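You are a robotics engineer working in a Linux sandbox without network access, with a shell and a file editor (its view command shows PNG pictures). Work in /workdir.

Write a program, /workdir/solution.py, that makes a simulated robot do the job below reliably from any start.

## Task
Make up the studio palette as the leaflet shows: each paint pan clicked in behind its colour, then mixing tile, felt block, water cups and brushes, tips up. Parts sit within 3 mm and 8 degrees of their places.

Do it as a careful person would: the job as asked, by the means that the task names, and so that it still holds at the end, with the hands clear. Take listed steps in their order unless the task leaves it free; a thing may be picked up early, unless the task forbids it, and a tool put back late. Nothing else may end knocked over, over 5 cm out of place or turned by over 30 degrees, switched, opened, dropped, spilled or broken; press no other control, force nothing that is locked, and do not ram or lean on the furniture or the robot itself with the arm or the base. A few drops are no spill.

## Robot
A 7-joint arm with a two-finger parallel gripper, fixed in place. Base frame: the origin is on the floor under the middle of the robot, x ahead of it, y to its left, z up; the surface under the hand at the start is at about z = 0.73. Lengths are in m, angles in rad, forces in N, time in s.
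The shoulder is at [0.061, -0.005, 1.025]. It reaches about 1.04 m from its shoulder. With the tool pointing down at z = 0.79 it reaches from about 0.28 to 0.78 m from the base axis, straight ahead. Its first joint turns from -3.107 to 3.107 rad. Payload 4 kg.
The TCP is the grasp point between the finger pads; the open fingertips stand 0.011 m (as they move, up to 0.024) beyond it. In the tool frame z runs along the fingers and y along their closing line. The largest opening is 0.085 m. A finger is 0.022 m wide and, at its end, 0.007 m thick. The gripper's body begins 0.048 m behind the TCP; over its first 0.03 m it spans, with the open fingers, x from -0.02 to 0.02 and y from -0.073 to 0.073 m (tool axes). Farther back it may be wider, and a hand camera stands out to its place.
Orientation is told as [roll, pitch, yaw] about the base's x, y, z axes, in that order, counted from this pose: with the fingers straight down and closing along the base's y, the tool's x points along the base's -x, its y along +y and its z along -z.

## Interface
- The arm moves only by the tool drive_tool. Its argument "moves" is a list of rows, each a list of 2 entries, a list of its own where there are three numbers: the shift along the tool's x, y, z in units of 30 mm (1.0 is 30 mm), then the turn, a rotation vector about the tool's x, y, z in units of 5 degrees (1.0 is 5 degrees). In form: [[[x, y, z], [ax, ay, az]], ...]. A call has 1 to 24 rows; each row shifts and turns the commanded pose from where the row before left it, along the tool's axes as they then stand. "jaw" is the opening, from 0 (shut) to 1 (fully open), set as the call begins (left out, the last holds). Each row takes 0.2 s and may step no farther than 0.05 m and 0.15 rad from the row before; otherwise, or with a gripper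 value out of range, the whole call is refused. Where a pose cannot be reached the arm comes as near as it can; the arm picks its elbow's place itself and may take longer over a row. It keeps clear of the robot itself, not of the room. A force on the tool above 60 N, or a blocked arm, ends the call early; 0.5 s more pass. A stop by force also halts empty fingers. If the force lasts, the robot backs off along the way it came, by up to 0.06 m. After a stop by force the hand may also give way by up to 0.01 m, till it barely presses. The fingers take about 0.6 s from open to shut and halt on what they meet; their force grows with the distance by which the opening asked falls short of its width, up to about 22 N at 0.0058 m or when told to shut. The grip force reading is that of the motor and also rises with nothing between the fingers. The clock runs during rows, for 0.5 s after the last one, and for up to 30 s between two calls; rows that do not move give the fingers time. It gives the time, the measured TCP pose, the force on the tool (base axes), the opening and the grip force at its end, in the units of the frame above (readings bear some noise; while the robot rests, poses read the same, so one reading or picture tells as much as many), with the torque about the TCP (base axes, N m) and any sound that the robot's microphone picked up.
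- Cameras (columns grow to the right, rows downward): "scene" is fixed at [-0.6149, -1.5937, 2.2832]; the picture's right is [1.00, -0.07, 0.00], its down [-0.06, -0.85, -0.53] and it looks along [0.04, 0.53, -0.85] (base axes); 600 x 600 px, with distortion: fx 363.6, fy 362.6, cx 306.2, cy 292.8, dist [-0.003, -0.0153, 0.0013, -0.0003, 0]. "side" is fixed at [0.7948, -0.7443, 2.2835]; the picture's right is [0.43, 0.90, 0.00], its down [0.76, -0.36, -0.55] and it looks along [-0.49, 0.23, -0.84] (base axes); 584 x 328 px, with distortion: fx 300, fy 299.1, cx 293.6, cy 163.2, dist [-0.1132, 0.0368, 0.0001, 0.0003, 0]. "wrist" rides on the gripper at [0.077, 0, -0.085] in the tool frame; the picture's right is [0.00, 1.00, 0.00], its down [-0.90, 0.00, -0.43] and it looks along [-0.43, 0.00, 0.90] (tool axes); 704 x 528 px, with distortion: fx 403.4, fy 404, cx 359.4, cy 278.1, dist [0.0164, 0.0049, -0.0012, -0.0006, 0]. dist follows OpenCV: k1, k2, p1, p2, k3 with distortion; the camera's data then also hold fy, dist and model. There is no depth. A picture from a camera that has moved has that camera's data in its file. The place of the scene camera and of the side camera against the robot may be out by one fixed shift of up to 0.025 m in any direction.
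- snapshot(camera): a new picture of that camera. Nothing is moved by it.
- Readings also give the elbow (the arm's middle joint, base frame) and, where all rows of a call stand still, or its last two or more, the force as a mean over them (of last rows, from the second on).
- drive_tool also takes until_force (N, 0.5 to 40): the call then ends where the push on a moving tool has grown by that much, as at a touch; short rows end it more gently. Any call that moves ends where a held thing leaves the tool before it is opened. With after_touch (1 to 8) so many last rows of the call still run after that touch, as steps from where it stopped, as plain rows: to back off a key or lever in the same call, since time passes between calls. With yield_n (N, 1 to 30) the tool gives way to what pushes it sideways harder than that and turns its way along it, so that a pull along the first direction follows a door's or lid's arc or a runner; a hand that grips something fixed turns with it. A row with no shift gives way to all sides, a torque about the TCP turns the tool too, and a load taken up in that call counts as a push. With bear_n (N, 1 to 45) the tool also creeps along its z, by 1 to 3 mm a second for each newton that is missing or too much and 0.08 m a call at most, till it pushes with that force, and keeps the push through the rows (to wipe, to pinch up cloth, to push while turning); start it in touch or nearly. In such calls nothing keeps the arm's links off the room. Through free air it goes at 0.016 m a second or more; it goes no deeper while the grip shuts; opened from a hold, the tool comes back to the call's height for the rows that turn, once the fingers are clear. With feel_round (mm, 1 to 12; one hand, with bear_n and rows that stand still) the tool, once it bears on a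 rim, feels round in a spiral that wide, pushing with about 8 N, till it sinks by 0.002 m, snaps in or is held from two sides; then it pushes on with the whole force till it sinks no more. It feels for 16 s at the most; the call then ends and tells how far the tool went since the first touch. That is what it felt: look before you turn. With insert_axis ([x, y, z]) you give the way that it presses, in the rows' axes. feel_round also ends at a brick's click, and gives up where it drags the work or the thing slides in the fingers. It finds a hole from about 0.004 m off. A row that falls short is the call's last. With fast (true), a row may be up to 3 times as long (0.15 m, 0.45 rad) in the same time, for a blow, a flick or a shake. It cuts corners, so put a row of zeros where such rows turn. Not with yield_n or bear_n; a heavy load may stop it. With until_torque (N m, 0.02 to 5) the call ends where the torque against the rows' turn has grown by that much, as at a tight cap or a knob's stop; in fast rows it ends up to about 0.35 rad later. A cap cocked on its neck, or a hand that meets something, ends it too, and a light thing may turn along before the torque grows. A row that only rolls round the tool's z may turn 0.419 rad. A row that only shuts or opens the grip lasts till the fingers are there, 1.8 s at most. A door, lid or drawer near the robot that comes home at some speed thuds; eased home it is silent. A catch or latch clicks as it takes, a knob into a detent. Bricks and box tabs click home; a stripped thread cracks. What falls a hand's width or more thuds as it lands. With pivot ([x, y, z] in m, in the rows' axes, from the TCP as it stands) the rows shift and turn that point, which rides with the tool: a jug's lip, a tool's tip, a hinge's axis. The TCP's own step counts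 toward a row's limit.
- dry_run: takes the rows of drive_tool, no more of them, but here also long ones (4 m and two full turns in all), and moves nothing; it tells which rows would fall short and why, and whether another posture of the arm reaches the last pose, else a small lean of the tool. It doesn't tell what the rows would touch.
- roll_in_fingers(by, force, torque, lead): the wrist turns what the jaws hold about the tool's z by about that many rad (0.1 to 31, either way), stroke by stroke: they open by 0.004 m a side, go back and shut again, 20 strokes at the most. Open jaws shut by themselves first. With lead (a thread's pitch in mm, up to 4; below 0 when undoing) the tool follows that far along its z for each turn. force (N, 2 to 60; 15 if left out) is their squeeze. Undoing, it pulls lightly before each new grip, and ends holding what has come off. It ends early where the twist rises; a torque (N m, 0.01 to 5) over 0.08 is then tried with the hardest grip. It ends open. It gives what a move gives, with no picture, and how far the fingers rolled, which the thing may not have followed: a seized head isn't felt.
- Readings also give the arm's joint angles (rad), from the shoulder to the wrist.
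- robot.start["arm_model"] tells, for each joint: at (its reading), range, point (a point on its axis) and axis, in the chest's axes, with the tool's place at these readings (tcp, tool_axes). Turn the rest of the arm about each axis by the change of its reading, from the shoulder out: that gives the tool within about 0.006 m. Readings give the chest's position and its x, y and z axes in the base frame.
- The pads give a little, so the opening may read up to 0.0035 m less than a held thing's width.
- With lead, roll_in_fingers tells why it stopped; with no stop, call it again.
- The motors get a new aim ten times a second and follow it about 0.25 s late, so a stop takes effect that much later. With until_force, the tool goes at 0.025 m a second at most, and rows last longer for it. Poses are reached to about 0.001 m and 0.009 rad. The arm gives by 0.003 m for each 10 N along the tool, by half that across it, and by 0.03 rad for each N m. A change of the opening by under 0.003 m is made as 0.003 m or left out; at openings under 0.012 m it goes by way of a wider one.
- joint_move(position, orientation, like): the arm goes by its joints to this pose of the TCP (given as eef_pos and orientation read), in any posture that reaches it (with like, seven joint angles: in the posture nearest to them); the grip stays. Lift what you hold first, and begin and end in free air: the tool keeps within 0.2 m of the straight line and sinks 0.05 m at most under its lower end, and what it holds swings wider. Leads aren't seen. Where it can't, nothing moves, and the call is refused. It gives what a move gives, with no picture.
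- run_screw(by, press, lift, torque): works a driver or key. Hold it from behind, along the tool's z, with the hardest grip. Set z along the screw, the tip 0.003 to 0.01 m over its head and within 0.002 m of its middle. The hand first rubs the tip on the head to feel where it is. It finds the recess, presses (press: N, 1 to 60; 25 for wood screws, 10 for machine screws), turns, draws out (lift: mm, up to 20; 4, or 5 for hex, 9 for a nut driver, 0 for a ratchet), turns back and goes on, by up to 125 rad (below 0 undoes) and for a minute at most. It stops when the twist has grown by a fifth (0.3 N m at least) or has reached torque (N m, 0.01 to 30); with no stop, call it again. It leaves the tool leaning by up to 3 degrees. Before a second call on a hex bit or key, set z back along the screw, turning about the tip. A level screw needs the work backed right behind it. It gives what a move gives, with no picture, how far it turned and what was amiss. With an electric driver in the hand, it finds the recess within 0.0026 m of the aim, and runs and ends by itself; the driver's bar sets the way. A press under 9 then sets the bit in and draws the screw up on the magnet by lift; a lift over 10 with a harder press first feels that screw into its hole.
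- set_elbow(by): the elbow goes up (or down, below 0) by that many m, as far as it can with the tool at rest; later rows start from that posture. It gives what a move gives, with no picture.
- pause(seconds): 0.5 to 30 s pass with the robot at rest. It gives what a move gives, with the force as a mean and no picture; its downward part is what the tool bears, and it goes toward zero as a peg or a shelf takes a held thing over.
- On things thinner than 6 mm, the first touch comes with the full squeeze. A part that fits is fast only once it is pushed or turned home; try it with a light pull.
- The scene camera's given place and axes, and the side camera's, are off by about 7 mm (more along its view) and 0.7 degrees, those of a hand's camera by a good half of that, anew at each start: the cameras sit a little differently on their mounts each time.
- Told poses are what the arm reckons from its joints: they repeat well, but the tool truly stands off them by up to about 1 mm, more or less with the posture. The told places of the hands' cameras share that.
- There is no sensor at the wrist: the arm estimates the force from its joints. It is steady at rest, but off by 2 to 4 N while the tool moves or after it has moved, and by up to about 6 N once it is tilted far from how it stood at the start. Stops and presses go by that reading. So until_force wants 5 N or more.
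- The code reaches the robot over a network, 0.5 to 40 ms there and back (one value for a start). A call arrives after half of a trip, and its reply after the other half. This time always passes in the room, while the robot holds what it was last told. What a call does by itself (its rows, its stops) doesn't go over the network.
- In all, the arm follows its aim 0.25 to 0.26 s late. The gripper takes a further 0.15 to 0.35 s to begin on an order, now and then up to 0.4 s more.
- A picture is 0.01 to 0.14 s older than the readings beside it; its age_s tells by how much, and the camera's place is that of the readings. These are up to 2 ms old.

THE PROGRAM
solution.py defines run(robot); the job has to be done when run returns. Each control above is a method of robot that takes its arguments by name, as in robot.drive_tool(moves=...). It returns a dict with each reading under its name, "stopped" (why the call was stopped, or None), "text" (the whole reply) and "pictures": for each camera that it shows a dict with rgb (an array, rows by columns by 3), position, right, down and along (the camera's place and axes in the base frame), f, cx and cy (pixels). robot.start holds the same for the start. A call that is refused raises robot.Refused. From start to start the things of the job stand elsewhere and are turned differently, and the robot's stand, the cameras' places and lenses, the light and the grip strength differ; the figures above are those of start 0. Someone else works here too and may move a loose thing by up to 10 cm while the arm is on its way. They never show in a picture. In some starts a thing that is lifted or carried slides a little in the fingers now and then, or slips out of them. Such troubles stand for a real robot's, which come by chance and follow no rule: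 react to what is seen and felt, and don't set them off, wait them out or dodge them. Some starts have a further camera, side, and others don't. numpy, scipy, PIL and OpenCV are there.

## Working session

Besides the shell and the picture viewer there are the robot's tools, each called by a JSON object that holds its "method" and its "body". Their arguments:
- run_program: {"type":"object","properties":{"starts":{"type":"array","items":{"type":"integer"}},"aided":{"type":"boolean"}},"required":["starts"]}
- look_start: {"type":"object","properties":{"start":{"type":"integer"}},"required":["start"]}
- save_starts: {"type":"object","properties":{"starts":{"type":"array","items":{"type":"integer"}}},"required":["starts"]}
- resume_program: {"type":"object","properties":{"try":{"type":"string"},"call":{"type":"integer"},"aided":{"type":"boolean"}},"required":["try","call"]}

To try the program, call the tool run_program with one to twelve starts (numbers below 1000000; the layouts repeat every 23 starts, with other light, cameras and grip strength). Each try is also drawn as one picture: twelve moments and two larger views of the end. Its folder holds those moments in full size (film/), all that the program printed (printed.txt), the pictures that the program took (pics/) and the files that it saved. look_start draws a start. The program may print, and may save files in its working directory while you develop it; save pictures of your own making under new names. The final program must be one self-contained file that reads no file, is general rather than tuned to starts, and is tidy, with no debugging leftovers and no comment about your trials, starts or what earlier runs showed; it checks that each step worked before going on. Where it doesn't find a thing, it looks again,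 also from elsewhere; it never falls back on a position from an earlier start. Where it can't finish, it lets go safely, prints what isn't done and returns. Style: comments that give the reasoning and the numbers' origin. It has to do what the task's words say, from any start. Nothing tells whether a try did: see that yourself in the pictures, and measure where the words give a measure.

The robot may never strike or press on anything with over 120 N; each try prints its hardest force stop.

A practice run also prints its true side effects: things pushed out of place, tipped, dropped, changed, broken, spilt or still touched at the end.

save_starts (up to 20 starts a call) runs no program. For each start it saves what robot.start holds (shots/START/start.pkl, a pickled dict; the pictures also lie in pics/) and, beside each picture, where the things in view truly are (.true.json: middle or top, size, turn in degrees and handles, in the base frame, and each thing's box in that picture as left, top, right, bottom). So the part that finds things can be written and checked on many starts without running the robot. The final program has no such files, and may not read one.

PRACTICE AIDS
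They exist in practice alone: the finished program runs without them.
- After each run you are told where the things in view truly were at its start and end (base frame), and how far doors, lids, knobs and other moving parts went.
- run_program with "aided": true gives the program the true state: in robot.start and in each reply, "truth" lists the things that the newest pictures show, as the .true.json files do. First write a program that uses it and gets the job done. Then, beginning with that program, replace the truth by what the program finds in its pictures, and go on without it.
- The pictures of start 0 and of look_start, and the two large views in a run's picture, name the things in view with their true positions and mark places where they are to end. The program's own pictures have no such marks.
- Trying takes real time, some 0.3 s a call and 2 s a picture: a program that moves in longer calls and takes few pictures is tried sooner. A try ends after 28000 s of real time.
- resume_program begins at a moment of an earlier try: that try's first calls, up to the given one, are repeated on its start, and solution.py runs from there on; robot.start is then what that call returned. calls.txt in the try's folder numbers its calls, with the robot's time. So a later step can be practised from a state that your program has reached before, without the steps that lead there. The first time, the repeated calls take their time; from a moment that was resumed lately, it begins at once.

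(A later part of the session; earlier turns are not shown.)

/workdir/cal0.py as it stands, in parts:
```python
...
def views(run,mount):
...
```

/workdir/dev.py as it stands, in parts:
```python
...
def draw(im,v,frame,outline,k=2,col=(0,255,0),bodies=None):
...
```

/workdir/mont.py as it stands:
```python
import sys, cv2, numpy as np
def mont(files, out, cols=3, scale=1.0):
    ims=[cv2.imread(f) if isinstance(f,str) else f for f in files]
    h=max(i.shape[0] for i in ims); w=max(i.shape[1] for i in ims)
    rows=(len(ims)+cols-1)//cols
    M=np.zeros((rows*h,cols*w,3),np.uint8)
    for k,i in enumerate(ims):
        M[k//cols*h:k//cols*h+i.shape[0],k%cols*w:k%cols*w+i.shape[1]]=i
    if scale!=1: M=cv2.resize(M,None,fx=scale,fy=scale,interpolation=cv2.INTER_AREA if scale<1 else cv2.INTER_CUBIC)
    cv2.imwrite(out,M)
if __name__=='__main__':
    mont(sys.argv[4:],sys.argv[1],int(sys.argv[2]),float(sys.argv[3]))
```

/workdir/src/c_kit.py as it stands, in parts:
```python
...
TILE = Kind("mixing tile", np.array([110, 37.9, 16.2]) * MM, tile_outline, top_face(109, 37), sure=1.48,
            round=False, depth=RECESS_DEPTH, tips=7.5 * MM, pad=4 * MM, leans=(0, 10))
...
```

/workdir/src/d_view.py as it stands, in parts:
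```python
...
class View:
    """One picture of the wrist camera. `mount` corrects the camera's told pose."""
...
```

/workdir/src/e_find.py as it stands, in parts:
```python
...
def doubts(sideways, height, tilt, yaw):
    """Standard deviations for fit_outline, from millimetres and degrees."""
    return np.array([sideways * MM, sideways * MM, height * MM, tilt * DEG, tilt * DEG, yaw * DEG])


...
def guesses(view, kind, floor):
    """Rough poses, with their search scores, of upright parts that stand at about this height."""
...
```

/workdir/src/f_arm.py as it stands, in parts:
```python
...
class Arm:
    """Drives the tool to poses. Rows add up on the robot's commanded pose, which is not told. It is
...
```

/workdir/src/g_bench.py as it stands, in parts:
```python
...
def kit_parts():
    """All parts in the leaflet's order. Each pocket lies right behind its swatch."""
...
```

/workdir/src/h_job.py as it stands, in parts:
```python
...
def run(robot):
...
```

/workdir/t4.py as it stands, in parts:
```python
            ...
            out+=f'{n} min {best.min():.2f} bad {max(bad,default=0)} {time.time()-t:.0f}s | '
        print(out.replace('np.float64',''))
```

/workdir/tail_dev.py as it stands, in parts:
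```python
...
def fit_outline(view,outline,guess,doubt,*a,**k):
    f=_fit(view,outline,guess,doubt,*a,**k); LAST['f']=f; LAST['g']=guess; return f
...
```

```bash
cd /workdir; sed -n 91,125p runs/009_start0/trace.txt | cut -c1-200; echo ...; grep -E "=====|contact|TROUBLE|is_home|see_load|heard|plan|dry|reach" runs/009_start0/trace.txt | sed -E 's/ j \[.*\] stopped in/ stop/; s/np.float64//g; s/the force on.*order//' | cut -c1-170 | tail -n +6
```

```text
  #57 t132.9 drive 4 {} [643.9, 361.0, 807.8] [-0.2, 0.1, 0.4] F [0.7, 0.3, 0.5] w 19.9 21.7 j [-0.35, 0.67, 1.34, 2.47] 
  #58 t135.2 drive 9 {} [578.9, 188.3, 808.3] [-0.2, -0.1, -2.0] F [-0.5, 0.1, 0.0] w 19.9 21.8 j [-0.36, 1.42, 0.93, 2.5] 
  #59 PICTURE
track d=[0.1, 0.4, 0.0, 0.6, 1.0, -0.9] ag 0.99 iv 0.49
see_load d=[0.6, 0.2, -0.0, -1.0, -3.6, 0.3] ag 1.00 iv 0.35
  #60 t137.0 drive 6 {'until_force': 8} [579.1, 188.2, 785.0] [-0.2, -0.1, -2.0] F [0.5, 0.8, 0.8] w 19.9 21.6 j [-0.35, 1.43, 0.88, 2.49] 
  #61 t139.3 drive 10 {'until_force': 6} [579.3, 188.4, 776.8] [-0.2, 0.3, -2.0] F [-0.6, 0.3, 3.6] w 19.9 22.0 j [-0.35, 1.43, 0.88, 2.49] stopped in row 9: the force on the tool changed by as much a
contact foot rel seat [-0.48, 0.23, 0.84]
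  #62 t142.0 drive 11 {'until_force': 25} [579.3, 188.1, 775.5] [-0.3, 0.2, -2.0] F [-6.8, -2.9, 22.5] w 19.9 22.2 j [-0.35, 1.43, 0.88, 2.49]  heard: snap
  #63 t143.9 drive 1 {'jaw': 0.38} [579.3, 188.1, 775.5] [-0.2, 0.2, -2.0] F [-0.3, 0.4, 0.9] w 31.9 0.2 j [-0.35, 1.43, 0.88, 2.49] 
  #64 t145.2 drive 4 {} [579.3, 188.3, 799.7] [-0.2, 0.2, -2.1] F [0.3, -1.4, -0.2] w 31.9 0.1 j [-0.37, 1.42, 0.92, 2.5] 
  #65 PICTURE
track d=[-0.1, -0.1, -0.1, 0.5, 0.9, 0.2] ag 1.00 iv 0.45
is_home True d=[0.6, 0.0, -0.9, -0.4, -5.2, 4.1] ag 1.00 iv 1.00 TRUE yellow paint pan [0.579, 0.188, 0.752] -92.0 0 [0.744, 0.76]
===== paint pan 2 real 210s
plan lean 8.0 [(0.1, 32.0, np.float64(0.05)), (-2.4, 26.0, np.float64(3.52))]
  #67 t146.4 drive 2 {} [579.0, 188.0, 802.2] [-0.2, 0.2, -2.0] F [0.0, -0.6, -0.7] w 31.9 0.0 j [-0.37, 1.42, 0.93, 2.5] 
  #68 t148.6 drive 5 {'jaw': 0.38} [526.0, 303.0, 800.7] [-0.1, -7.9, 0.0] F [0.5, 0.4, -0.2] w 31.9 0.1 j [-0.3, 1.55, 0.75, 2.18] 
  #69 PICTURE
locate ([528.5, 303.9, 734.8], -0.0, 0.0) moved [-0.3, 0.1, 3.5, -0.0, 1.3, -3.1] d=[-0.2, -0.0, -0.2, 0.3, -0.3, -0.2] ag 0.97 iv 1.00 TRUE orange paint pan [0.528, 0.304, 0.742] -90.0 0 [0.734, 0.75
  #70 t151.0 drive 8 {'until_force': 8} [525.4, 303.8, 767.8] [-0.1, -7.9, 0.0] F [-1.2, 0.8, 1.1] w 31.9 0.1 j [-0.28, 1.57, 0.68, 2.15] 
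  #71 t152.3 drive 1 {'jaw': 0.0} [525.5, 303.8, 768.1] [-0.1, -7.9, 0.0] F [-0.7, 0.9, 1.5] w 19.9 21.6 j [-0.28, 1.57, 0.68, 2.15] 
  #72 t153.7 drive 4 {} [526.5, 303.0, 810.2] [-0.1, -7.9, 0.0] F [-0.6, 0.4, -1.7] w 19.9 21.3 j [-0.29, 1.55, 0.76, 2.2] 
  #73 t156.3 drive 7 {} [574.9, 153.3, 810.3] [0.0, -8.0, -2.6] F [-0.5, 0.2, -0.2] w 19.9 21.8 j [-0.34, 1.64, 0.7, 2.42] 
  #74 PICTURE
track d=[-0.1, -0.4, 0.1, -0.7, 0.9, -0.0] ag 0.99 iv 0.53
see_load d=[-0.1, -0.0, 0.1, -2.3, -8.8, 2.8] ag 1.00 iv 0.39
  #75 t158.2 drive 6 {'until_force': 8} [574.2, 154.2, 787.6] [0.0, -7.5, -2.6] F [-0.5, 0.6, 1.7] w 19.9 21.7 j [-0.3, 1.65, 0.65, 2.43] 
  #76 t161.3 drive 11 {'until_force': 6} [575.6, 153.5, 779.3] [0.0, -7.5, -2.6] F [-0.4, 0.5, 1.5] w 19.9 21.6 j [-0.3, 1.65, 0.64, 2.42] stopped in row 11: the force on the tool changed by as much a
contact foot rel seat [-0.46, 0.44, 1.02]
  #77 t164.0 drive 11 {'until_force': 25} [575.5, 153.4, 778.2] [0.0, -7.9, -2.7] F [-5.1, -1.5, 21.8] w 19.9 22.3 j [-0.29, 1.65, 0.62, 2.41]  heard: snap
  #78 t165.5 drive 1 {'jaw': 0.31} [575.4, 153.2, 778.2] [0.2, -7.9, -2.7] F [-0.3, 0.5, 0.2] w 26.0 0.0 j [-0.29, 1.66, 0.62, 2.41] 
  #79 t166.8 drive 4 {} [574.3, 152.9, 802.7] [0.2, -7.5, -2.7] F [0.1, 0.4, -0.9] w 26.0 0.1 j [-0.32, 1.64, 0.68, 2.44] 
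  #80 PICTURE
track d=[0.2, -0.1, 0.1, -0.2, 1.2, -0.1] ag 0.99 iv 0.50
...
is_home True d=[0.6, 0.0, -0.9, -0.4, -5.2, 4.1] ag 1.00 iv 1.00 TRUE yellow paint pan [0.579, 0.188, 0.752] -92.0 0 [0.744, 0.76]
===== paint pan 2 real 210s
plan lean 8.0 [(0.1, 32.0, (0.05)), (-2.4, 26.0, (3.52))]
see_load d=[-0.1, -0.0, 0.1, -2.3, -8.8, 2.8] ag 1.00 iv 0.39
contact foot rel seat [-0.46, 0.44, 1.02]
  #77 t164.0 drive 11 {'until_force': 25} [575.5, 153.4, 778.2] [0.0, -7.9, -2.7] F [-5.1, -1.5, 21.8] w 19.9 22.3 j [-0.29, 1.65, 0.62, 2.41]  heard: snap
is_home True d=[0.8, -0.1, -1.0, -4.2, -2.1, -2.8] ag 0.95 iv 1.00 TRUE orange paint pan [0.578, 0.153, 0.752] -93.0 0 [0.744, 0.76]
===== paint pan 3 real 243s
plan lean 20.0 [(0.5, 32.0, (0.06)), (-2.4, 26.0, (4.3))]
see_load d=[-0.6, 0.3, 0.3, -0.2, -16.8, -1.0] ag 0.97 iv 0.38
contact foot rel seat [-0.2, 0.56, 1.6]
  #92 t185.6 drive 11 {'until_force': 25} [570.6, 118.1, 779.0] [-0.1, -19.8, -2.5] F [-7.4, -2.0, 23.2] w 19.9 21.5 j [-0.05, 1.93, 0.23, 2.16]  heard: snap
is_home True d=[0.9, -0.0, -0.6, -1.9, -7.8, -3.1] ag 0.96 iv 1.00 TRUE red paint pan [0.576, 0.118, 0.752] -93.0 0 [0.744, 0.76]
===== paint pan 4 real 272s
plan lean 8.0 [(0.7, 32.0, (0.07)), (-2.5, 26.0, (3.59))]
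see_load d=[0.6, -1.4, 0.2, -0.0, -8.1, 1.1] ag 1.00 iv 0.38
contact foot rel seat [-0.28, 0.1, 4.15]
see_load d=[-2.0, -0.1, -0.1, -0.9, 12.1, -0.3] ag 0.94 iv 0.37
contact foot rel seat [0.33, -0.6, 6.7]
see_load d=[0.5, -0.1, -0.0, 0.3, -2.1, -0.8] ag 0.97 iv 0.37
contact foot rel seat [-0.04, -0.21, 5.58]
see_load d=[-0.2, 0.1, -0.1, -0.1, 0.0, -0.5] ag 0.94 iv 0.37
contact foot rel seat [-0.0, -0.56, 5.96]
see_load d=[-0.4, -0.0, -0.1, -0.5, 2.7, 2.8] ag 0.91 iv 0.38
contact foot rel seat [-0.14, -0.56, 6.62]
see_load d=[0.8, 0.4, -0.0, 1.4, -4.4, -2.0] ag 0.91 iv 0.37
contact foot rel seat [-0.05, -0.45, 2.34]
  #127 t228.0 drive 11 {'until_force': 25} [571.9, 83.3, 777.3] [-0.5, -7.9, -2.3] F [-8.2, -1.5, 22.1] w 19.9 21.8 j [-0.36, 1.73, 0.59, 2.46]  heard: snap
is_home True d=[0.7, -0.0, -0.6, 0.5, -7.2, 2.1] ag 0.95 iv 1.00 TRUE pink paint pan [0.575, 0.083, 0.752] -92.0 0 [0.744, 0.76]
===== paint pan 5 real 341s
plan lean 8.0 [(-0.3, 32.0, (0.01)), (-2.5, 26.0, (3.63))]
see_load d=[-0.6, 0.1, -0.2, -0.9, -8.9, 0.3] ag 0.97 iv 0.37
contact foot rel seat [-0.47, 0.12, 1.49]
  #143 t249.8 drive 11 {'until_force': 25} [570.5, 48.3, 778.8] [0.1, -7.5, -2.4] F [-10.1, -1.2, 24.4] w 19.9 22.1 j [-0.4, 1.74, 0.59, 2.52]  heard: snap
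is_home True d=[0.5, -0.0, -0.9, -1.6, 5.6, 0.6] ag 0.93 iv 1.00 TRUE purple paint pan [0.573, 0.048, 0.752] -92.0 0 [0.744, 0.76]
===== paint pan 6 real 378s
plan lean 8.0 [(0.2, 32.0, (0.15)), (-2.5, 26.0, (3.67))]
see_load d=[-0.2, 0.2, 0.0, 1.4, -6.7, -1.5] ag 1.00 iv 0.37
contact foot rel seat [-0.08, 0.42, 1.02]
  #159 t272.8 drive 11 {'until_force': 25} [569.1, 13.5, 778.3] [-0.1, -7.8, -2.2] F [-7.9, 0.5, 24.0] w 19.9 21.5 j [-0.42, 1.76, 0.58, 2.58]  heard: snap
is_home True d=[0.5, -0.0, -0.8, -2.3, 4.7, 8.2] ag 0.95 iv 1.00 TRUE blue paint pan [0.572, 0.013, 0.752] -92.0 0 [0.744, 0.76]
===== paint pan 7 real 412s
plan lean 0.0 [(0.2, 32.0, (0.02)), (-2.4, 32.0, (0.76))]
see_load d=[-0.1, -0.3, 0.2, -1.3, -10.6, 1.4] ag 0.92 iv 0.40
contact foot rel seat [-0.01, 0.22, 5.48]
see_load d=[-0.2, -0.1, -0.0, -2.4, 14.5, 1.5] ag 1.00 iv 0.38
contact foot rel seat [0.25, 0.17, 1.41]
  #178 t297.0 drive 11 {'until_force': 25} [524.6, 190.3, 776.3] [0.8, -0.4, -2.4] F [-6.1, -3.2, 24.1] w 19.9 21.1 j [-0.48, 1.65, 0.76, 2.31]  heard: snap
is_home True d=[0.7, -0.1, -0.9, -6.7, -12.0, 0.9] ag 1.00 iv 1.00 TRUE teal paint pan [0.523, 0.19, 0.752] -92.0 0 [0.744, 0.76]
===== paint pan 8 real 450s
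plan lean 14.0 [(0.5, 32.0, (0.02)), (-2.5, 26.0, (3.68))]
see_load d=[0.7, -0.5, 0.3, -1.7, -6.5, 2.1] ag 0.97 iv 0.37
contact foot rel seat [-0.65, 0.42, 1.05]
  #194 t318.5 drive 11 {'until_force': 25} [517.3, 155.6, 778.3] [0.4, -14.6, -2.6] F [-4.9, -1.9, 20.9] w 19.9 21.7 j [-0.22, 1.97, 0.35, 2.02]  heard: snap
is_home True d=[1.5, -0.0, -0.2, -4.1, -43.9, -2.7] ag 0.95 iv 1.00 TRUE green paint pan [0.522, 0.155, 0.752] -93.0 0 [0.744, 0.76]
===== paint pan 9 real 486s
plan lean 8.0 [(0.2, 32.0, (0.1)), (-2.5, 26.0, (3.54))]
see_load d=[0.5, -0.7, 0.2, -1.5, -1.4, 2.0] ag 1.00 iv 0.38
contact foot rel seat [-0.4, 0.43, 0.74]
  #209 t340.6 drive 11 {'until_force': 25} [517.4, 120.8, 777.4] [0.0, -8.4, -2.3] F [0.2, 0.4, 0.9] w 19.9 21.7 stop row 11: the force on the tool changed by as much as 
is_home True d=[0.2, -0.0, -0.7, -4.8, 12.4, 2.4] ag 0.93 iv 1.00 TRUE brown paint pan [0.52, 0.12, 0.752] -92.0 0 [0.744, 0.76]
===== paint pan 10 real 521s
plan lean 8.0 [(0.8, 32.0, (0.0)), (-2.5, 26.0, (3.58))]
see_load d=[0.7, -0.2, 0.3, 1.9, -5.4, -0.6] ag 0.97 iv 0.36
contact foot rel seat [-0.43, 0.06, 0.42]
  #224 t361.4 drive 11 {'until_force': 25} [515.9, 85.7, 776.9] [0.1, -8.2, -2.5] F [-5.2, -1.6, 24.9] w 19.9 21.2 j [-0.39, 1.93, 0.48, 2.29]  heard: snap
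is_home True d=[0.8, 0.1, -1.1, 1.9, 1.1, -7.2] ag 0.96 iv 1.00 TRUE brown paint pan [0.52, 0.12, 0.752] -92.0 0 [0.744, 0.76]
===== paint pan 11 real 562s
plan lean 8.0 [(0.3, 32.0, (0.11)), (-2.5, 26.0, (3.62))]
see_load d=[0.4, 0.2, 0.4, 1.3, -7.1, -1.5] ag 1.00 iv 0.38
contact foot rel seat [0.22, 0.57, 0.63]
  #241 t385.1 drive 11 {'until_force': 25} [515.0, 50.7, 776.6] [0.3, -8.3, -2.3] F [-5.6, -2.0, 25.3] w 19.9 21.4 j [-0.41, 1.95, 0.46, 2.37]  heard: snap
is_home True d=[0.4, 0.1, -0.8, -0.9, 6.2, 2.5] ag 0.93 iv 1.00 TRUE purple paint pan [0.573, 0.048, 0.752] -92.0 0 [0.744, 0.76]
===== paint pan 12 real 618s
plan lean 8.0 [(0.5, 32.0, (0.08)), (-2.4, 26.0, (3.66))]
see_load d=[0.3, -0.2, 0.2, -0.6, -9.3, 0.8] ag 0.97 iv 0.38
contact foot rel seat [0.03, 0.31, 0.97]
  #257 t408.8 drive 11 {'until_force': 25} [513.7, 15.7, 777.8] [0.0, -7.9, -2.6] F [-0.4, -0.3, 2.1] w 19.9 22.0 stop row 11: the force on the tool changed by as much as
is_home True d=[0.2, 0.1, -0.4, 1.4, -0.3, -0.3] ag 0.95 iv 1.00 TRUE blue paint pan [0.572, 0.013, 0.752] -92.0 0 [0.744, 0.76]
===== mixing tile real 674s
plan lean 10.0 [(-94.6, 43.9, (2.54)), (-92.4, 49.9, (3.74))]
TROUBLE mixing tile is not where it was seen d=[-3.0, -1.3, 0.1, -0.1, 0.5, 0.5] ag 0.55 iv 1.00
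===== mixing tile real 691s
plan lean 0.0 [(-94.6, 49.9, (0.91)), (-92.4, 49.9, (4.37))]
see_load d=[0.4, 0.1, 0.0, 0.9, 10.6, 0.7] ag 0.87 iv 0.77
contact foot rel seat [0.73, -0.16, -0.17]
is_home True d=[-0.7, -0.3, 0.1, 5.2, 1.8, 3.4] ag 0.99 iv 1.00 TRUE mixing tile [0.629, 0.146, 0.752] -92.0 0 [0.744, 0.76]
===== felt block real 730s
plan lean 10.0 [(-19.7, 43.8, (0.29)), (-92.5, 43.8, (3.27))]
see_load d=[-0.4, 0.7, 0.3, 0.7, -2.1, 2.8] ag 1.00 iv 0.50
contact foot rel seat [0.0, -0.27, 0.22]
is_home True d=[0.3, -0.5, 0.2, 1.0, 1.0, 3.9] ag 1.00 iv 1.00 TRUE felt blotting block [0.625, 0.042, 0.755] -92.0 0 [0.744, 0.766]
===== water cup 1 real 764s
plan lean 0.0 [(-18.0, 52.0, (0.33)), (-32.4, 52.0, (0.02))]
see_load d=[0.1, 0.0, 0.0, -2.4, -0.2, -0.3] ag 0.90 iv 0.70
contact foot rel seat [0.16, -0.26, 0.25]
is_home True d=[0.1, -0.3, 0.0, -1.7, 2.4, 11.2] ag 0.90 iv 1.00 TRUE water cup [0.567, -0.052, 0.763] -106.0 0 [0.744, 0.782]
===== water cup 2 real 792s
plan lean 10.0 [(-33.1, 52.0, (0.08)), (-32.4, 52.0, (0.02))]
see_load d=[0.6, -0.3, -0.4, -0.6, -4.6, -0.3] ag 0.92 iv 0.72
contact foot rel seat [0.18, 0.0, -0.25]
is_home True d=[0.2, -0.4, 0.1, -2.5, -4.0, -62.8] ag 0.94 iv 1.00 TRUE water cup [0.509, -0.049, 0.763] -32.0 0 [0.744, 0.782]
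===== brush 1 real 823s
plan lean 32.0 [(-40.3, 24.0, (0.0)), (-32.5, 24.0, (0.01))]
see_load d=[0.2, -0.3, -0.0, -9.3, 4.5, 0.1] ag 1.00 iv 0.63
contact foot rel seat [0.63, 0.73, -0.04]
is_home True d=[-0.2, -0.3, 0.4, -3.8, 2.9, -1.6] ag 0.99 iv 1.00 TRUE mop brush [0.623, -0.074, 0.817] -84.0 0 [0.75, 0.885]
===== brush 2 real 864s
plan lean 32.0 [(-41.2, 24.0, (0.05)), (-32.3, 24.0, (0.1))]
see_load d=[0.4, -1.0, 0.4, -8.3, 7.7, 0.2] ag 1.00 iv 0.63
contact foot rel seat [0.7, 1.15, -0.23]
is_home True d=[-0.3, -1.0, 0.4, -1.0, 3.6, -3.4] ag 0.96 iv 1.00 TRUE mop brush [0.625, -0.029, 0.817] -83.0 0 [0.75, 0.885]
```

```bash
cd /workdir; awk '/===== paint pan 4/,/===== paint pan 5/' runs/009_start0/trace.txt | sed -E 's/ j \[.*\] stopped in/ stop/; s/ j \[[^]]*\]//; s/np.float64//g; s/the force on.*//' | cut -c1-150;  awk '/===== mixing/,/===== felt/' runs/009_start0/trace.txt | sed -E 's/ j \[.*\] stopped in/ stop/; s/ j \[[^]]*\]//; s/np.float64//g; s/the force on.*//' | cut -c1-150 | head -24; sed -n 100,108p runs/009_start0/calls.txt | cut -c1-400
```

```text
===== paint pan 4 real 272s
plan lean 8.0 [(0.7, 32.0, (0.07)), (-2.5, 26.0, (3.59))]
  #97 t191.4 drive 7 {'jaw': 0.38} [584.5, 360.3, 803.5] [0.1, -8.3, 0.9] F [-0.2, 0.0, -0.4] w 31.9 0.1 
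  #98 t192.3 drive 2 {} [583.1, 360.2, 800.9] [0.2, -7.7, 0.9] F [0.5, -0.1, 0.0] w 31.9 0.0 
  #99 PICTURE
locate ([586.2, 360.3, 734.8], -0.2, 0.0) moved [-0.9, -0.3, 3.1, -0.5, -0.2, -14.5] d=[-0.2, -0.0, -0.3, 0.2, -0.5, -0.2] ag 0.98 iv 1.00 TRUE pink p
  #100 t194.6 drive 8 {'until_force': 8} [583.0, 359.5, 767.5] [-0.4, -7.6, 0.0] F [-0.3, -0.5, 1.4] w 31.9 0.0 
  #101 t195.7 drive 1 {'jaw': 0.0} [583.1, 359.4, 767.7] [-0.4, -7.7, 0.0] F [-0.1, -0.7, 1.5] w 19.9 21.7 
  #102 t197.1 drive 4 {} [582.8, 359.9, 810.6] [-0.2, -7.8, -0.5] F [0.8, 0.3, -1.9] w 19.9 21.7 
  #103 t200.5 drive 11 {} [570.8, 81.9, 809.9] [-0.5, -7.7, -2.3] F [-0.7, 0.2, -1.2] w 19.9 21.9 
  #104 PICTURE
track d=[0.1, 0.4, 0.2, 0.4, 0.7, 0.4] ag 0.98 iv 0.61
see_load d=[0.6, -1.4, 0.2, -0.0, -8.1, 1.1] ag 1.00 iv 0.38
  #105 t202.4 drive 6 {'until_force': 8} [570.8, 83.9, 786.6] [-0.5, -7.1, -2.3] F [0.4, 1.4, 1.2] w 19.9 21.2 
  #106 t204.2 drive 10 {'until_force': 6} [571.7, 83.8, 782.0] [-0.5, -7.2, -2.3] F [0.2, 0.2, 0.9] w 19.9 22.0 stop row 6: 
contact foot rel seat [-0.28, 0.1, 4.15]
  #107 t205.5 drive 4 {} [570.7, 84.2, 792.6] [-0.5, -7.2, -2.3] F [0.5, 0.0, -1.6] w 19.9 21.5 
  #108 PICTURE
track d=[-0.2, -0.1, -0.0, 0.3, 0.6, 0.2] ag 0.99 iv 0.54
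see_load d=[-2.0, -0.1, -0.1, -0.9, 12.1, -0.3] ag 0.94 iv 0.37
  #109 t206.7 drive 3 {'until_force': 8} [572.9, 83.6, 784.4] [-0.5, -7.6, -2.3] F [-0.8, -0.8, 0.8] w 19.9 21.8 
  #110 t208.4 drive 10 {'until_force': 6} [572.7, 83.5, 782.6] [-0.5, -7.6, -2.3] F [-0.4, -0.3, 1.6] w 19.9 22.2 stop row 6: 
contact foot rel seat [0.33, -0.6, 6.7]
  #111 t209.5 drive 3 {} [572.6, 84.1, 792.8] [-0.5, -7.7, -2.3] F [0.2, 1.5, -1.7] w 19.9 22.1 
  #112 PICTURE
track d=[0.2, -0.2, 0.1, 0.8, 0.4, -0.1] ag 0.99 iv 0.54
see_load d=[0.5, -0.1, -0.0, 0.3, -2.1, -0.8] ag 0.97 iv 0.37
  #113 t210.6 drive 2 {'until_force': 8} [572.5, 83.9, 785.6] [-0.5, -7.6, -2.3] F [0.0, 0.0, 1.7] w 19.9 21.6 
  #114 t212.3 drive 10 {'until_force': 6} [572.4, 83.7, 782.2] [-0.5, -7.6, -2.3] F [0.2, -0.1, 2.1] w 19.9 21.9 stop row 6: 
contact foot rel seat [-0.04, -0.21, 5.58]
  #115 t213.4 drive 3 {} [572.4, 84.0, 792.6] [-0.5, -7.7, -2.3] F [0.5, 0.1, -1.3] w 19.9 22.1 
  #116 PICTURE
track d=[0.0, 0.0, 0.2, 0.9, 0.6, -0.2] ag 0.98 iv 0.54
see_load d=[-0.2, 0.1, -0.1, -0.1, 0.0, -0.5] ag 0.94 iv 0.37
  #117 t214.5 drive 2 {'until_force': 8} [572.8, 83.8, 785.0] [-0.5, -7.6, -2.3] F [0.2, 0.0, 0.3] w 19.9 21.6 
  #118 t216.3 drive 10 {'until_force': 6} [572.3, 83.6, 782.1] [-0.5, -7.6, -2.3] F [0.6, 1.3, 1.0] w 19.9 21.3 stop row 6: 
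contact foot rel seat [-0.0, -0.56, 5.96]
  #119 t217.4 drive 3 {} [572.5, 84.0, 792.6] [-0.5, -7.7, -2.3] F [0.1, 0.0, -2.4] w 19.9 21.3 
  #120 PICTURE
track d=[-0.0, 0.0, 0.1, 0.8, 0.6, -0.1] ag 0.99 iv 0.54
see_load d=[-0.4, -0.0, -0.1, -0.5, 2.7, 2.8] ag 0.91 iv 0.38
  #121 t218.5 drive 2 {'until_force': 8} [572.5, 84.0, 785.0] [-0.5, -8.1, -2.4] F [-0.2, 0.2, 1.0] w 19.9 21.6 
  #122 t220.1 drive 10 {'until_force': 6} [572.4, 83.8, 782.6] [-0.5, -8.2, -2.3] F [0.5, -0.4, 1.8] w 19.9 21.6 stop row 6: 
contact foot rel seat [-0.14, -0.56, 6.62]
  #123 t221.4 drive 4 {} [573.1, 84.2, 792.1] [-0.5, -8.2, -2.3] F [-0.9, 0.8, -2.4] w 19.9 22.1 
  #124 PICTURE
track d=[-0.4, 0.1, 0.3, 0.5, 0.5, 0.4] ag 0.99 iv 0.54
see_load d=[0.8, 0.4, -0.0, 1.4, -4.4, -2.0] ag 0.91 iv 0.37
  #125 t222.7 drive 3 {'until_force': 8} [572.2, 83.9, 786.2] [-0.5, -7.6, -2.3] F [0.6, 0.8, 0.2] w 19.9 21.4 
  #126 t225.3 drive 11 {'until_force': 6} [572.1, 83.7, 778.9] [-0.5, -7.7, -2.3] F [0.0, 0.4, 1.4] w 19.9 22.3 stop row 10: 
contact foot rel seat [-0.05, -0.45, 2.34]
  #127 t228.0 drive 11 {'until_force': 25} [571.9, 83.3, 777.3] [-0.5, -7.9, -2.3] F [-8.2, -1.5, 22.1] w 19.9 21.8  heard: snap
  #128 t229.5 drive 1 {'jaw': 0.31} [572.0, 83.1, 777.3] [-0.5, -8.0, -2.4] F [0.1, -0.3, 0.9] w 26.0 0.1 
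  #129 t230.8 drive 4 {} [572.1, 83.8, 801.7] [-0.5, -8.0, -2.4] F [-0.9, 0.6, -1.3] w 26.0 0.0 
  #130 PICTURE
track d=[-0.1, -0.2, 0.0, 0.6, 0.7, -0.5] ag 0.98 iv 0.54
is_home True d=[0.7, -0.0, -0.6, 0.5, -7.2, 2.1] ag 0.95 iv 1.00 TRUE pink paint pan [0.575, 0.083, 0.752] -92.0 0 [0.744, 0.76]
===== paint pan 5 real 341s
===== mixing tile real 674s
plan lean 10.0 [(-94.6, 43.9, (2.54)), (-92.4, 49.9, (3.74))]
  #262 t415.2 drive 15 {'jaw': 0.52} [587.2, -220.7, 814.1] [0.0, -9.9, -94.7] F [-1.0, 0.6, -1.0] w 43.9 0.0 
  #263 t416.2 drive 2 {} [587.9, -221.0, 792.4] [0.0, -10.0, -94.7] F [0.1, 0.5, 0.0] w 43.9 0.1 
  #264 PICTURE
TROUBLE mixing tile is not where it was seen d=[-3.0, -1.3, 0.1, -0.1, 0.5, 0.5] ag 0.55 iv 1.00
  #265 t417.6 drive 4 {} [588.0, -221.0, 841.8] [0.0, -10.0, -94.7] F [-0.1, -0.3, -1.0] w 43.9 0.0 
  #266 t420.4 drive 11 {'jaw': 0.82} [607.6, -238.7, 841.3] [0.1, -0.1, -36.0] F [0.2, -0.2, -0.9] w 70.1 0.0 
  #267 PICTURE
part mixing tile False ([586.5, -219.2, 730.3], 85.4, 0.0) TRUE mixing tile [0.583, -0.221, 0.746] -95.0 0 [0.738, 0.754]
part felt block False ([511.4, -194.5, 738.0], -19.7, 0.0) TRUE felt blotting block [0.511, -0.195, 0.749] -20.0 0 [0.738, 0.76]
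part water cup 1 False ([641.1, -265.1, 739.0], 2.0, 0.1) TRUE water cup [0.64, -0.265, 0.757] -95.0 0 [0.738, 0.776]
part water cup 2 False ([666.8, -183.9, 738.8], -3.1, 0.1) TRUE water cup [0.666, -0.184, 0.757] -23.0 0 [0.738, 0.776]
part brush 1 False ([710.2, -195.5, 738.9], -0.3, 0.0) TRUE mop brush [0.709, -0.196, 0.805] -95.0 0 [0.738, 0.873]
part brush 2 False ([704.2, -265.1, 739.0], -1.2, 0.1) TRUE mop brush [0.703, -0.266, 0.805] -95.0 0 [0.738, 0.873]
===== mixing tile real 691s
plan lean 0.0 [(-94.6, 49.9, (0.91)), (-92.4, 49.9, (4.37))]
  #269 t423.8 drive 9 {'jaw': 0.59} [586.2, -219.1, 841.2] [0.0, -0.1, -94.8] F [0.0, -1.9, -0.2] w 49.9 0.1 
  #270 t424.9 drive 3 {} [586.4, -219.3, 797.3] [0.0, -0.1, -94.8] F [-0.4, -1.0, 1.0] w 49.9 0.0 
  #271 PICTURE
locate ([583.6, -220.9, 739.0], -94.6, 0.0) moved [2.0, -2.7, 8.7, -0.2, 0.5, -0.6] d=[-0.0, -0.0, -0.1, 0.5, 2.2, -0.0] ag 0.98 iv 1.00 TRUE mixing t
  #272 t427.4 drive 9 {'until_force': 8} [583.1, -220.4, 769.1] [-0.1, -0.1, -94.8] F [-0.2, 0.1, 1.4] w 49.9 0.1 
  #273 t429.0 drive 1 {'jaw': 0.0} [582.9, -220.5, 769.4] [0.0, -0.1, -94.8] F [-1.0, -0.1, 1.8] w 37.9 21.9 
  #274 t430.3 drive 4 {} [583.6, -220.7, 807.7] [0.0, -0.1, -94.8] F [1.2, -0.1, -2.2] w 37.9 21.8 
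100 194.6 s drive_tool
101 195.7 s drive_tool
102 197.1 s drive_tool
103 200.5 s drive_tool
104 200.5 s snapshot
105 202.4 s drive_tool
106 204.2 s drive_tool
107 205.5 s drive_tool
108 205.5 s snapshot
```

```bash
cd /workdir; ls runs/009_start0/pics | head -8; ls runs/009_start0/pics | wc -l; cat runs/009_start0/pics/$(ls runs/009_start0/pics | grep json | sed -n 5p) | head -c 900; du -sh runs/009_start0; df -h . | tail -1
```

```text
000_scene.json
000_scene.png
000_side.json
000_side.png
000_wrist.json
000_wrist.png
005_wrist.json
005_wrist.png
172
{"position": [0.6337, 0.0772, 0.9841], "right": [0.2029, -0.9792, -0.0023], "down": [-0.8843, -0.1842, 0.4292], "along": [-0.4207, -0.0851, -0.9032], "f": 403.4, "cx": 359.4, "cy": 278.1, "fy": 404.0, "dist": [0.0164, 0.0049, -0.0012, -0.0006, 0], "model": "radial", "age_s": 0.124}49M	runs/009_start0
/dev/vda        252G  1.9G   80G   3% /
```

```bash
cd /workdir; cat >> dev.py <<'E'
def run_views(run, final_mount=False):
    """{call number: (View, record)} of a dev run."""
    out={}; R=pickle.load(open(f'/workdir/runs/{run}/views.pkl','rb'))
    pics=sorted(f for f in glob.glob(f'/workdir/runs/{run}/pics/*_wrist.png') if not f.endswith('000_wrist.png'))
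    for rec,f in zip(R,pics):
        p=json.load(open(f[:-3]+'json')); p['rgb']=cv2.imread(f)[:,:,::-1]
        out[rec['n']]=(View(p,R[-1]['mount'] if final_mount else rec['mount'],rec['tool'],rec['opening']),rec)
    return out
def bgr(v): return np.ascontiguousarray(v.rgb[:,:,::-1].astype(np.uint8))
class Offline(Job):
    def __init__(s,rec):
        s.desk=rec['desk']; s.palette=rec['palette']; s.mount=rec['mount']; s.parts=kit_parts(); s.held=rec['held']
        for p,(f,l,pl,c) in zip(s.parts,rec['parts']): p.frame,p.lost,p.placed,p.colour=f,l,pl,c
        s.load=next((p for p in s.parts if p.name==rec['load']),None)
        s.arm=Arm.__new__(Arm); s.arm.tool=s.arm.aim=rec['tool']; s.arm.opening=rec['opening']
E
cat > t8.py <<'E'
from dev import *
V=run_views('009_start0'); ims=[]
for n in (34,36,40,50,264,267):
    v,rec=V[n]; b=Offline(rec); im=bgr(v)
    for g,sc in guesses(v,TILE,b.desk+.004)[:3]:
        f=fit_outline(v,tile_outline,g,doubts(5,3,.2,5),v.hand,reach=4)
        print(n,np.round(g[:3,3]*1e3),round(sc,2),np.round(f.frame[:3,3]*1e3,1),round(f.agreement,2),round(f.in_view,2))
        if sc+f.agreement>1.1: draw(im,v,f.frame,tile_outline,1,bodies=v.hand)
    ims.append(im)
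mont(ims,'v/a.png',3,.9)
E
python t8.py
```

```text
34 [ 584. -221.  735.] 0.88 [ 587.6 -224.   724.5] 0.83 1.0
34 [ 586. -195.  735.] 0.63 [ 590.2 -191.4  724.8] 0.67 1.0
34 [ 582. -247.  735.] 0.6 [ 585.5 -250.1  724.7] 0.67 1.0
36 [ 511. -237.  735.] 0.59 [ 508.2 -236.   740. ] 0.51 1.0
36 [ 585. -221.  735.] 0.57 [ 583.8 -220.5  738.3] 0.75 0.7
36 [ 515. -187.  735.] 0.55 [ 511.9 -186.1  741.1] 0.5 1.0
40 [789. 112. 735.] 0.61 [789.5 111.  737. ] 0.56 0.91
40 [787.  92. 735.] 0.6 [786.4  90.8 735.9] 0.54 0.98
40 [785.  72. 735.] 0.57 [789.4  69.7 731.1] 0.5 1.0
50 [ 583. -220.  735.] 0.89 [ 583.4 -220.2  739. ] 1.0 1.0
50 [ 585. -192.  735.] 0.66 [ 585.5 -192.7  738.5] 0.69 1.0
50 [ 709. -256.  735.] 0.64 [ 709.7 -256.8  731.7] 0.59 1.0
264 [ 585. -223.  735.] 0.85 [ 583.2 -221.8  738.5] 0.89 1.0
264 [ 583. -233.  735.] 0.69 [ 582.7 -228.6  738.8] 0.79 1.0
264 [ 585. -191.  735.] 0.6 [ 585.8 -190.3  738.9] 0.64 1.0
267 [ 585. -221.  735.] 0.89 [ 586.5 -219.2  730.3] 0.84 1.0
267 [ 583. -243.  735.] 0.64 [ 583.1 -243.4  735.8] 0.45 1.0
267 [ 585. -195.  735.] 0.63 [ 585.2 -195.5  739.2] 0.66 1.0
```

View /workdir/v/a.png

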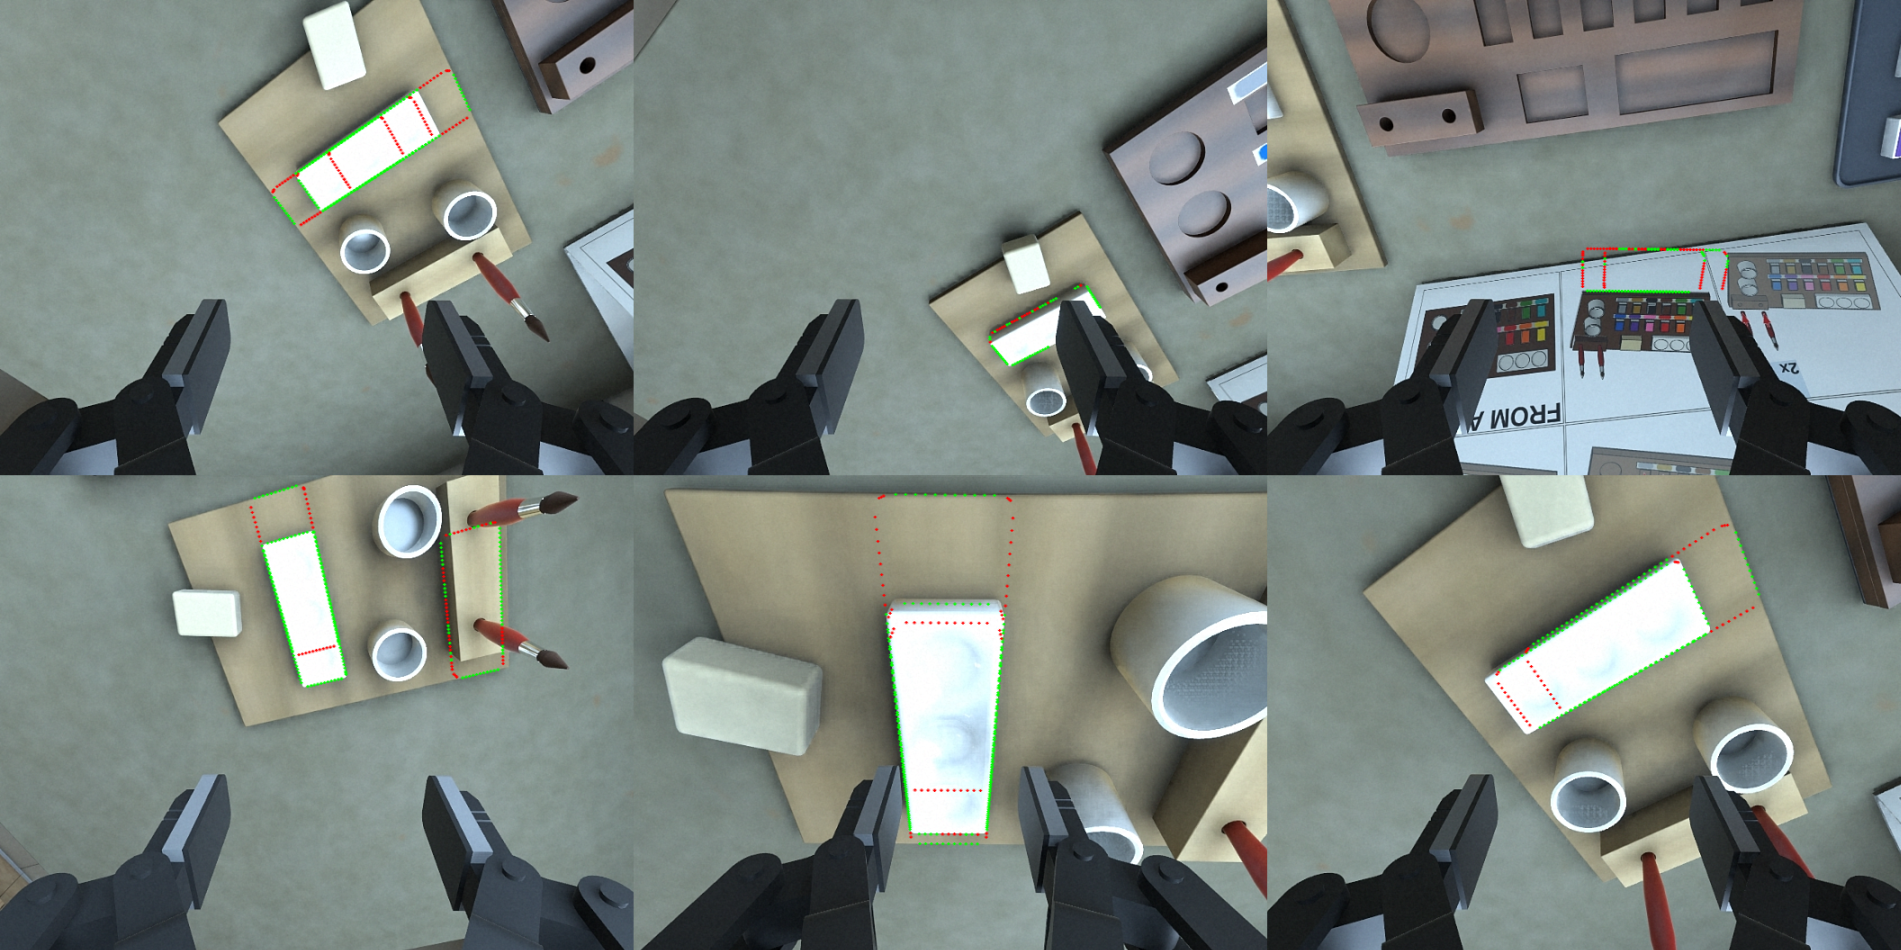

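```bash
cd /workdir; cat > exp_rim.py <<'E'
import numpy as np
from scipy.spatial.transform import Rotation
MODE='push'
def run(robot):
    r=robot.start; R=Rotation.from_euler('xyz',r['orientation']).as_matrix()@np.diag([-1.,1,-1])
    down=R.T@[0,0,-1]
    def show(r): print(r['time_s'],r['eef_pos'],r['orientation'],r['ft_force'],r['moment'],r['grip_width'],r['stopped'] and r['stopped'][:60],[l for l in r['text'].split('\n') if 'heard' in l or 'feel' in l or 'felt' in l])
    show(r)
    if MODE=='push':
        for k in range(6):
            show(robot.drive_tool(moves=[[(down*2/30).tolist(),[0,0,0]],[[0,0,0],[0,0,0]],[[0,0,0],[0,0,0]]]))
    if MODE=='feel':
        show(robot.drive_tool(moves=[[[0,0,0],[0,0,0]]]*3,bear_n=24,feel_round=1.5,insert_axis=down.tolist()))
        show(robot.drive_tool(moves=[[[0,0,0],[0,0,0]]]))
E
cp exp_rim.py solution.py
```

```text
(no output)
```

{"method": "resume_program", "body": {"try": "009_start0", "call": 106}}

```text
start 0: the program ran to its end; ended at 211 s after 6 calls; force stops 0; side effects: palette pink is still touched; picture: runs/010_start0/film.png
truly, at the start (base frame, m): studio palette middle [0.566, 0.063, 0.751], turned -93.0 degrees; water cup middle [0.666, -0.184, 0.757], turned -23.0 degrees; mop brush middle [0.709, -0.196, 0.805], turned -95.0 degrees; water cup middle [0.64, -0.265, 0.757], turned -95.0 degrees; mop brush middle [0.703, -0.266, 0.805], turned -95.0 degrees; mixing tile middle [0.583, -0.221, 0.746], turned -95.0 degrees; felt blotting block middle [0.511, -0.195, 0.749], turned -20.0 degrees; yellow paint pan middle [0.644, 0.36, 0.742], turned -90.0 degrees; orange paint pan middle [0.528, 0.304, 0.742], turned -90.0 degrees; red paint pan middle [0.702, 0.416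, 0.742], turned -90.0 degrees; pink paint pan middle [0.586, 0.36, 0.742], turned -90.0 degrees; purple paint pan middle [0.702, 0.304, 0.742], turned -90.0 degrees; blue paint pan middle [0.528, 0.416, 0.742], turned -90.0 degrees; teal paint pan middle [0.586, 0.304, 0.742], turned -90.0 degrees; green paint pan middle [0.702, 0.36, 0.742], turned -90.0 degrees; brown paint pan middle [0.528, 0.36, 0.742], turned -90.0 degrees
truly, at the end (base frame, m): studio palette middle [0.566, 0.063, 0.751], turned -93.0 degrees; water cup middle [0.666, -0.184, 0.757], turned -23.0 degrees; mop brush middle [0.709, -0.196, 0.805], turned -95.0 degrees; water cup middle [0.64, -0.265, 0.757], turned -95.0 degrees; mop brush middle [0.703, -0.266, 0.805], turned -95.0 degrees; mixing tile middle [0.583, -0.221, 0.746], turned -95.0 degrees; felt blotting block middle [0.511, -0.195, 0.749], turned -20.0 degrees; yellow paint pan middle [0.579, 0.188, 0.752], turned -92.0 degrees; orange paint pan middle [0.578, 0.153, 0.752], turned -93.0 degrees; red paint pan middle [0.576, 0.118, 0.752], turned -93.0 degrees; pink paint pan middle [0.575, 0.083, 0.753], turned -92.0 degrees; purple paint pan middle [0.702, 0.304, 0.742], turned -90.0 degrees; blue paint pan middle [0.528, 0.416, 0.742], turned -90.0 degrees; teal paint pan middle [0.586, 0.304, 0.742], turned -90.0 degrees; green paint pan middle [0.702, 0.36, 0.742], turned -90.0 degrees; brown paint pan middle [0.528, 0.36, 0.742], turned -90.0 degrees
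204.2 [0.5718, 0.0837, 0.782] [-0.008, -0.126, -0.04] [0.2, 0.2, 0.9] [-0.01, -0.08, 0.08] 0.0199 stopped in row 6: the force on the tool changed by as much a []
205.2 [0.5716, 0.0837, 0.7824] [-0.009, -0.128, -0.042] [0.3, 0.1, 2.9] [0.0, -0.03, 0.05] 0.0199 None []
206.4 [0.5718, 0.0834, 0.7788] [-0.009, -0.129, -0.042] [3.2, 0.2, 2.3] [-0.12, 0.1, 0.02] 0.0199 None []
207.5 [0.5718, 0.0834, 0.7787] [-0.009, -0.129, -0.042] [2.3, 0.6, 5.3] [-0.13, 0.09, 0.03] 0.0199 None []
208.6 [0.5717, 0.0835, 0.7786] [-0.009, -0.129, -0.04] [1.1, 0.5, 8.8] [-0.16, 0.13, 0.04] 0.0199 None []
209.7 [0.5718, 0.0836, 0.7786] [-0.009, -0.131, -0.04] [0.0, 0.1, 12.5] [-0.14, 0.18, 0.04] 0.0199 None []
210.8 [0.5721, 0.0838, 0.7785] [-0.009, -0.131, -0.04] [-1.1, -0.2, 16.0] [-0.15, 0.17, 0.04] 0.0199 None []
```

```bash
cd /workdir; cat > exp_rim.py <<'E'
import numpy as np
from scipy.spatial.transform import Rotation
def run(robot):
    r=robot.start; R=Rotation.from_euler('xyz',r['orientation']).as_matrix()@np.diag([-1.,1,-1])
    down=R.T@[0,0,-1]
    def show(t,r):
        print(t,r['time_s'],np.round(np.array(r['eef_pos'])*1e3,1),r['ft_force'],r['stopped'] and r['stopped'][:110],[l[:150] for l in r['text'].split('\n') if 'heard' in l or 'feel' in l or 'felt' in l]); return r
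    def mv(d,n,**k): return robot.drive_tool(moves=[[(R.T@np.array(d)/30/n).tolist(),[0,0,0]]]*n+[[[0,0,0],[0,0,0]]]*(0 if k else 1),**k)
    for off in ((1.2,0),(0,1.0),(-1.5,-1),(2.5,1.5),(0.8,0),(0,-.8)):
        r=mv((0,0,10),2)
        p=np.array(r['eef_pos'])*1e3
        r=mv((571.9+off[0]-p[0],83.3+off[1]-p[1],786-p[2]),2)
        r=show(f'off {off}',mv((0,0,-14),10,until_force=11))
        if r['eef_pos'][2]>.781:
            r=show('  feel',robot.drive_tool(moves=[[[0,0,0],[0,0,0]]]*2,bear_n=9,feel_round=3,insert_axis=down.tolist()))
E
cp exp_rim.py solution.py
```

```text
(no output)
```

{"method": "resume_program", "body": {"try": "009_start0", "call": 106}}

```text
start 0: the program ran to its end; ended at 292 s after 24 calls; force stops 0; side effects: palette pink is still touched; picture: runs/011_start0/film.png
truly, at the start (base frame, m): studio palette middle [0.566, 0.063, 0.751], turned -93.0 degrees; water cup middle [0.666, -0.184, 0.757], turned -23.0 degrees; mop brush middle [0.709, -0.196, 0.805], turned -95.0 degrees; water cup middle [0.64, -0.265, 0.757], turned -95.0 degrees; mop brush middle [0.703, -0.266, 0.805], turned -95.0 degrees; mixing tile middle [0.583, -0.221, 0.746], turned -95.0 degrees; felt blotting block middle [0.511, -0.195, 0.749], turned -20.0 degrees; yellow paint pan middle [0.644, 0.36, 0.742], turned -90.0 degrees; orange paint pan middle [0.528, 0.304, 0.742], turned -90.0 degrees; red paint pan middle [0.702, 0.416, 0.742], turned -90.0 degrees; pink paint pan middle [0.586, 0.36, 0.742], turned -90.0 degrees; purple paint pan middle [0.702, 0.304, 0.742], turned -90.0 degrees; blue paint pan middle [0.528, 0.416, 0.742], turned -90.0 degrees; teal paint pan middle [0.586, 0.304, 0.742], turned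 -90.0 degrees; green paint pan middle [0.702, 0.36, 0.742], turned -90.0 degrees; brown paint pan middle [0.528, 0.36, 0.742], turned -90.0 degrees
truly, at the end (base frame, m): studio palette middle [0.565, 0.063, 0.751], turned -92.0 degrees; water cup middle [0.666, -0.184, 0.757], turned -23.0 degrees; mop brush middle [0.709, -0.196, 0.805], turned -95.0 degrees; water cup middle [0.64, -0.265, 0.757], turned -95.0 degrees; mop brush middle [0.703, -0.266, 0.805], turned -95.0 degrees; mixing tile middle [0.583, -0.221, 0.746], turned -95.0 degrees; felt blotting block middle [0.511, -0.195, 0.749], turned -20.0 degrees; yellow paint pan middle [0.578, 0.188, 0.752], turned -92.0 degrees; orange paint pan middle [0.577, 0.153, 0.752], turned -92.0 degrees; red paint pan middle [0.575, 0.118, 0.752], turned -92.0 degrees; pink paint pan middle [0.573, 0.083, 0.753], turned -93.0 degrees; purple paint pan middle [0.702, 0.304, 0.742], turned -90.0 degrees; blue paint pan middle [0.528, 0.416, 0.742], turned -90.0 degrees; teal paint pan middle [0.586, 0.304, 0.742], turned -90.0 degrees; green paint pan middle [0.702, 0.36, 0.742], turned -90.0 degrees; brown paint pan middle [0.528, 0.36, 0.742], turned -90.0 degrees
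off (1.2, 0) 208.6 [572.4  83.  782.4] [-1.6, -0.5, 0.0] stopped in row 9: the force on the tool changed by as much as was asked; the commanded pose now lies on the ro []
  feel 210.8 [571.9  83.3 777.8] [0.3, 0.5, 0.3] stopped in row 2: it sank and bears again, or is held from two sides; the commanded pose is now the measured o ['heard: snap']
off (0, 1.0) 215.0 [571.4  83.7 782.1] [-1.2, -0.4, -0.6] stopped in row 7: the force on the tool changed by as much as was asked; the commanded pose now lies on the ro []
  feel 222.0 [570.5  83.6 779. ] [0.0, -0.3, 0.3] stopped in row 2: it sank and bears again, or is held from two sides; the commanded pose is now the measured o []
off (-1.5, -1) 226.3 [571.3  82.8 782.5] [0.0, 0.9, 0.8] stopped in row 8: the force on the tool changed by as much as was asked; the commanded pose now lies on the ro []
  feel 234.8 [570.5  84.  778.8] [0.9, -0.1, 1.0] stopped in row 2: it sank and bears again, or is held from two sides; the commanded pose is now the measured o []
off (2.5, 1.5) 239.2 [575.   84.3 783.4] [-0.4, 0.3, 1.7] stopped in row 8: the force on the tool changed by as much as was asked; the commanded pose now lies on the ro []
  feel 255.3 [571.1  83.3 778.6] [-1.5, 1.5, 1.2] stopped in row 2: it sank and bears again, or is held from two sides; the commanded pose is now the measured o []
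off (0.8, 0) 259.5 [573.3  83.7 783.1] [-1.1, -0.1, 1.5] stopped in row 7: the force on the tool changed by as much as was asked; the commanded pose now lies on the ro []
  feel 270.8 [571.4  84.  778.6] [0.0, 0.0, 0.2] stopped in row 2: it sank and bears again, or is held from two sides; the commanded pose is now the measured o []
off (0, -0.8) 274.9 [572.   83.8 782.5] [-0.2, 0.0, 0.8] stopped in row 7: the force on the tool changed by as much as was asked; the commanded pose now lies on the ro []
  feel 292.0 [570.4  83.2 778.4] [1.6, -1.0, 8.2] None []
```

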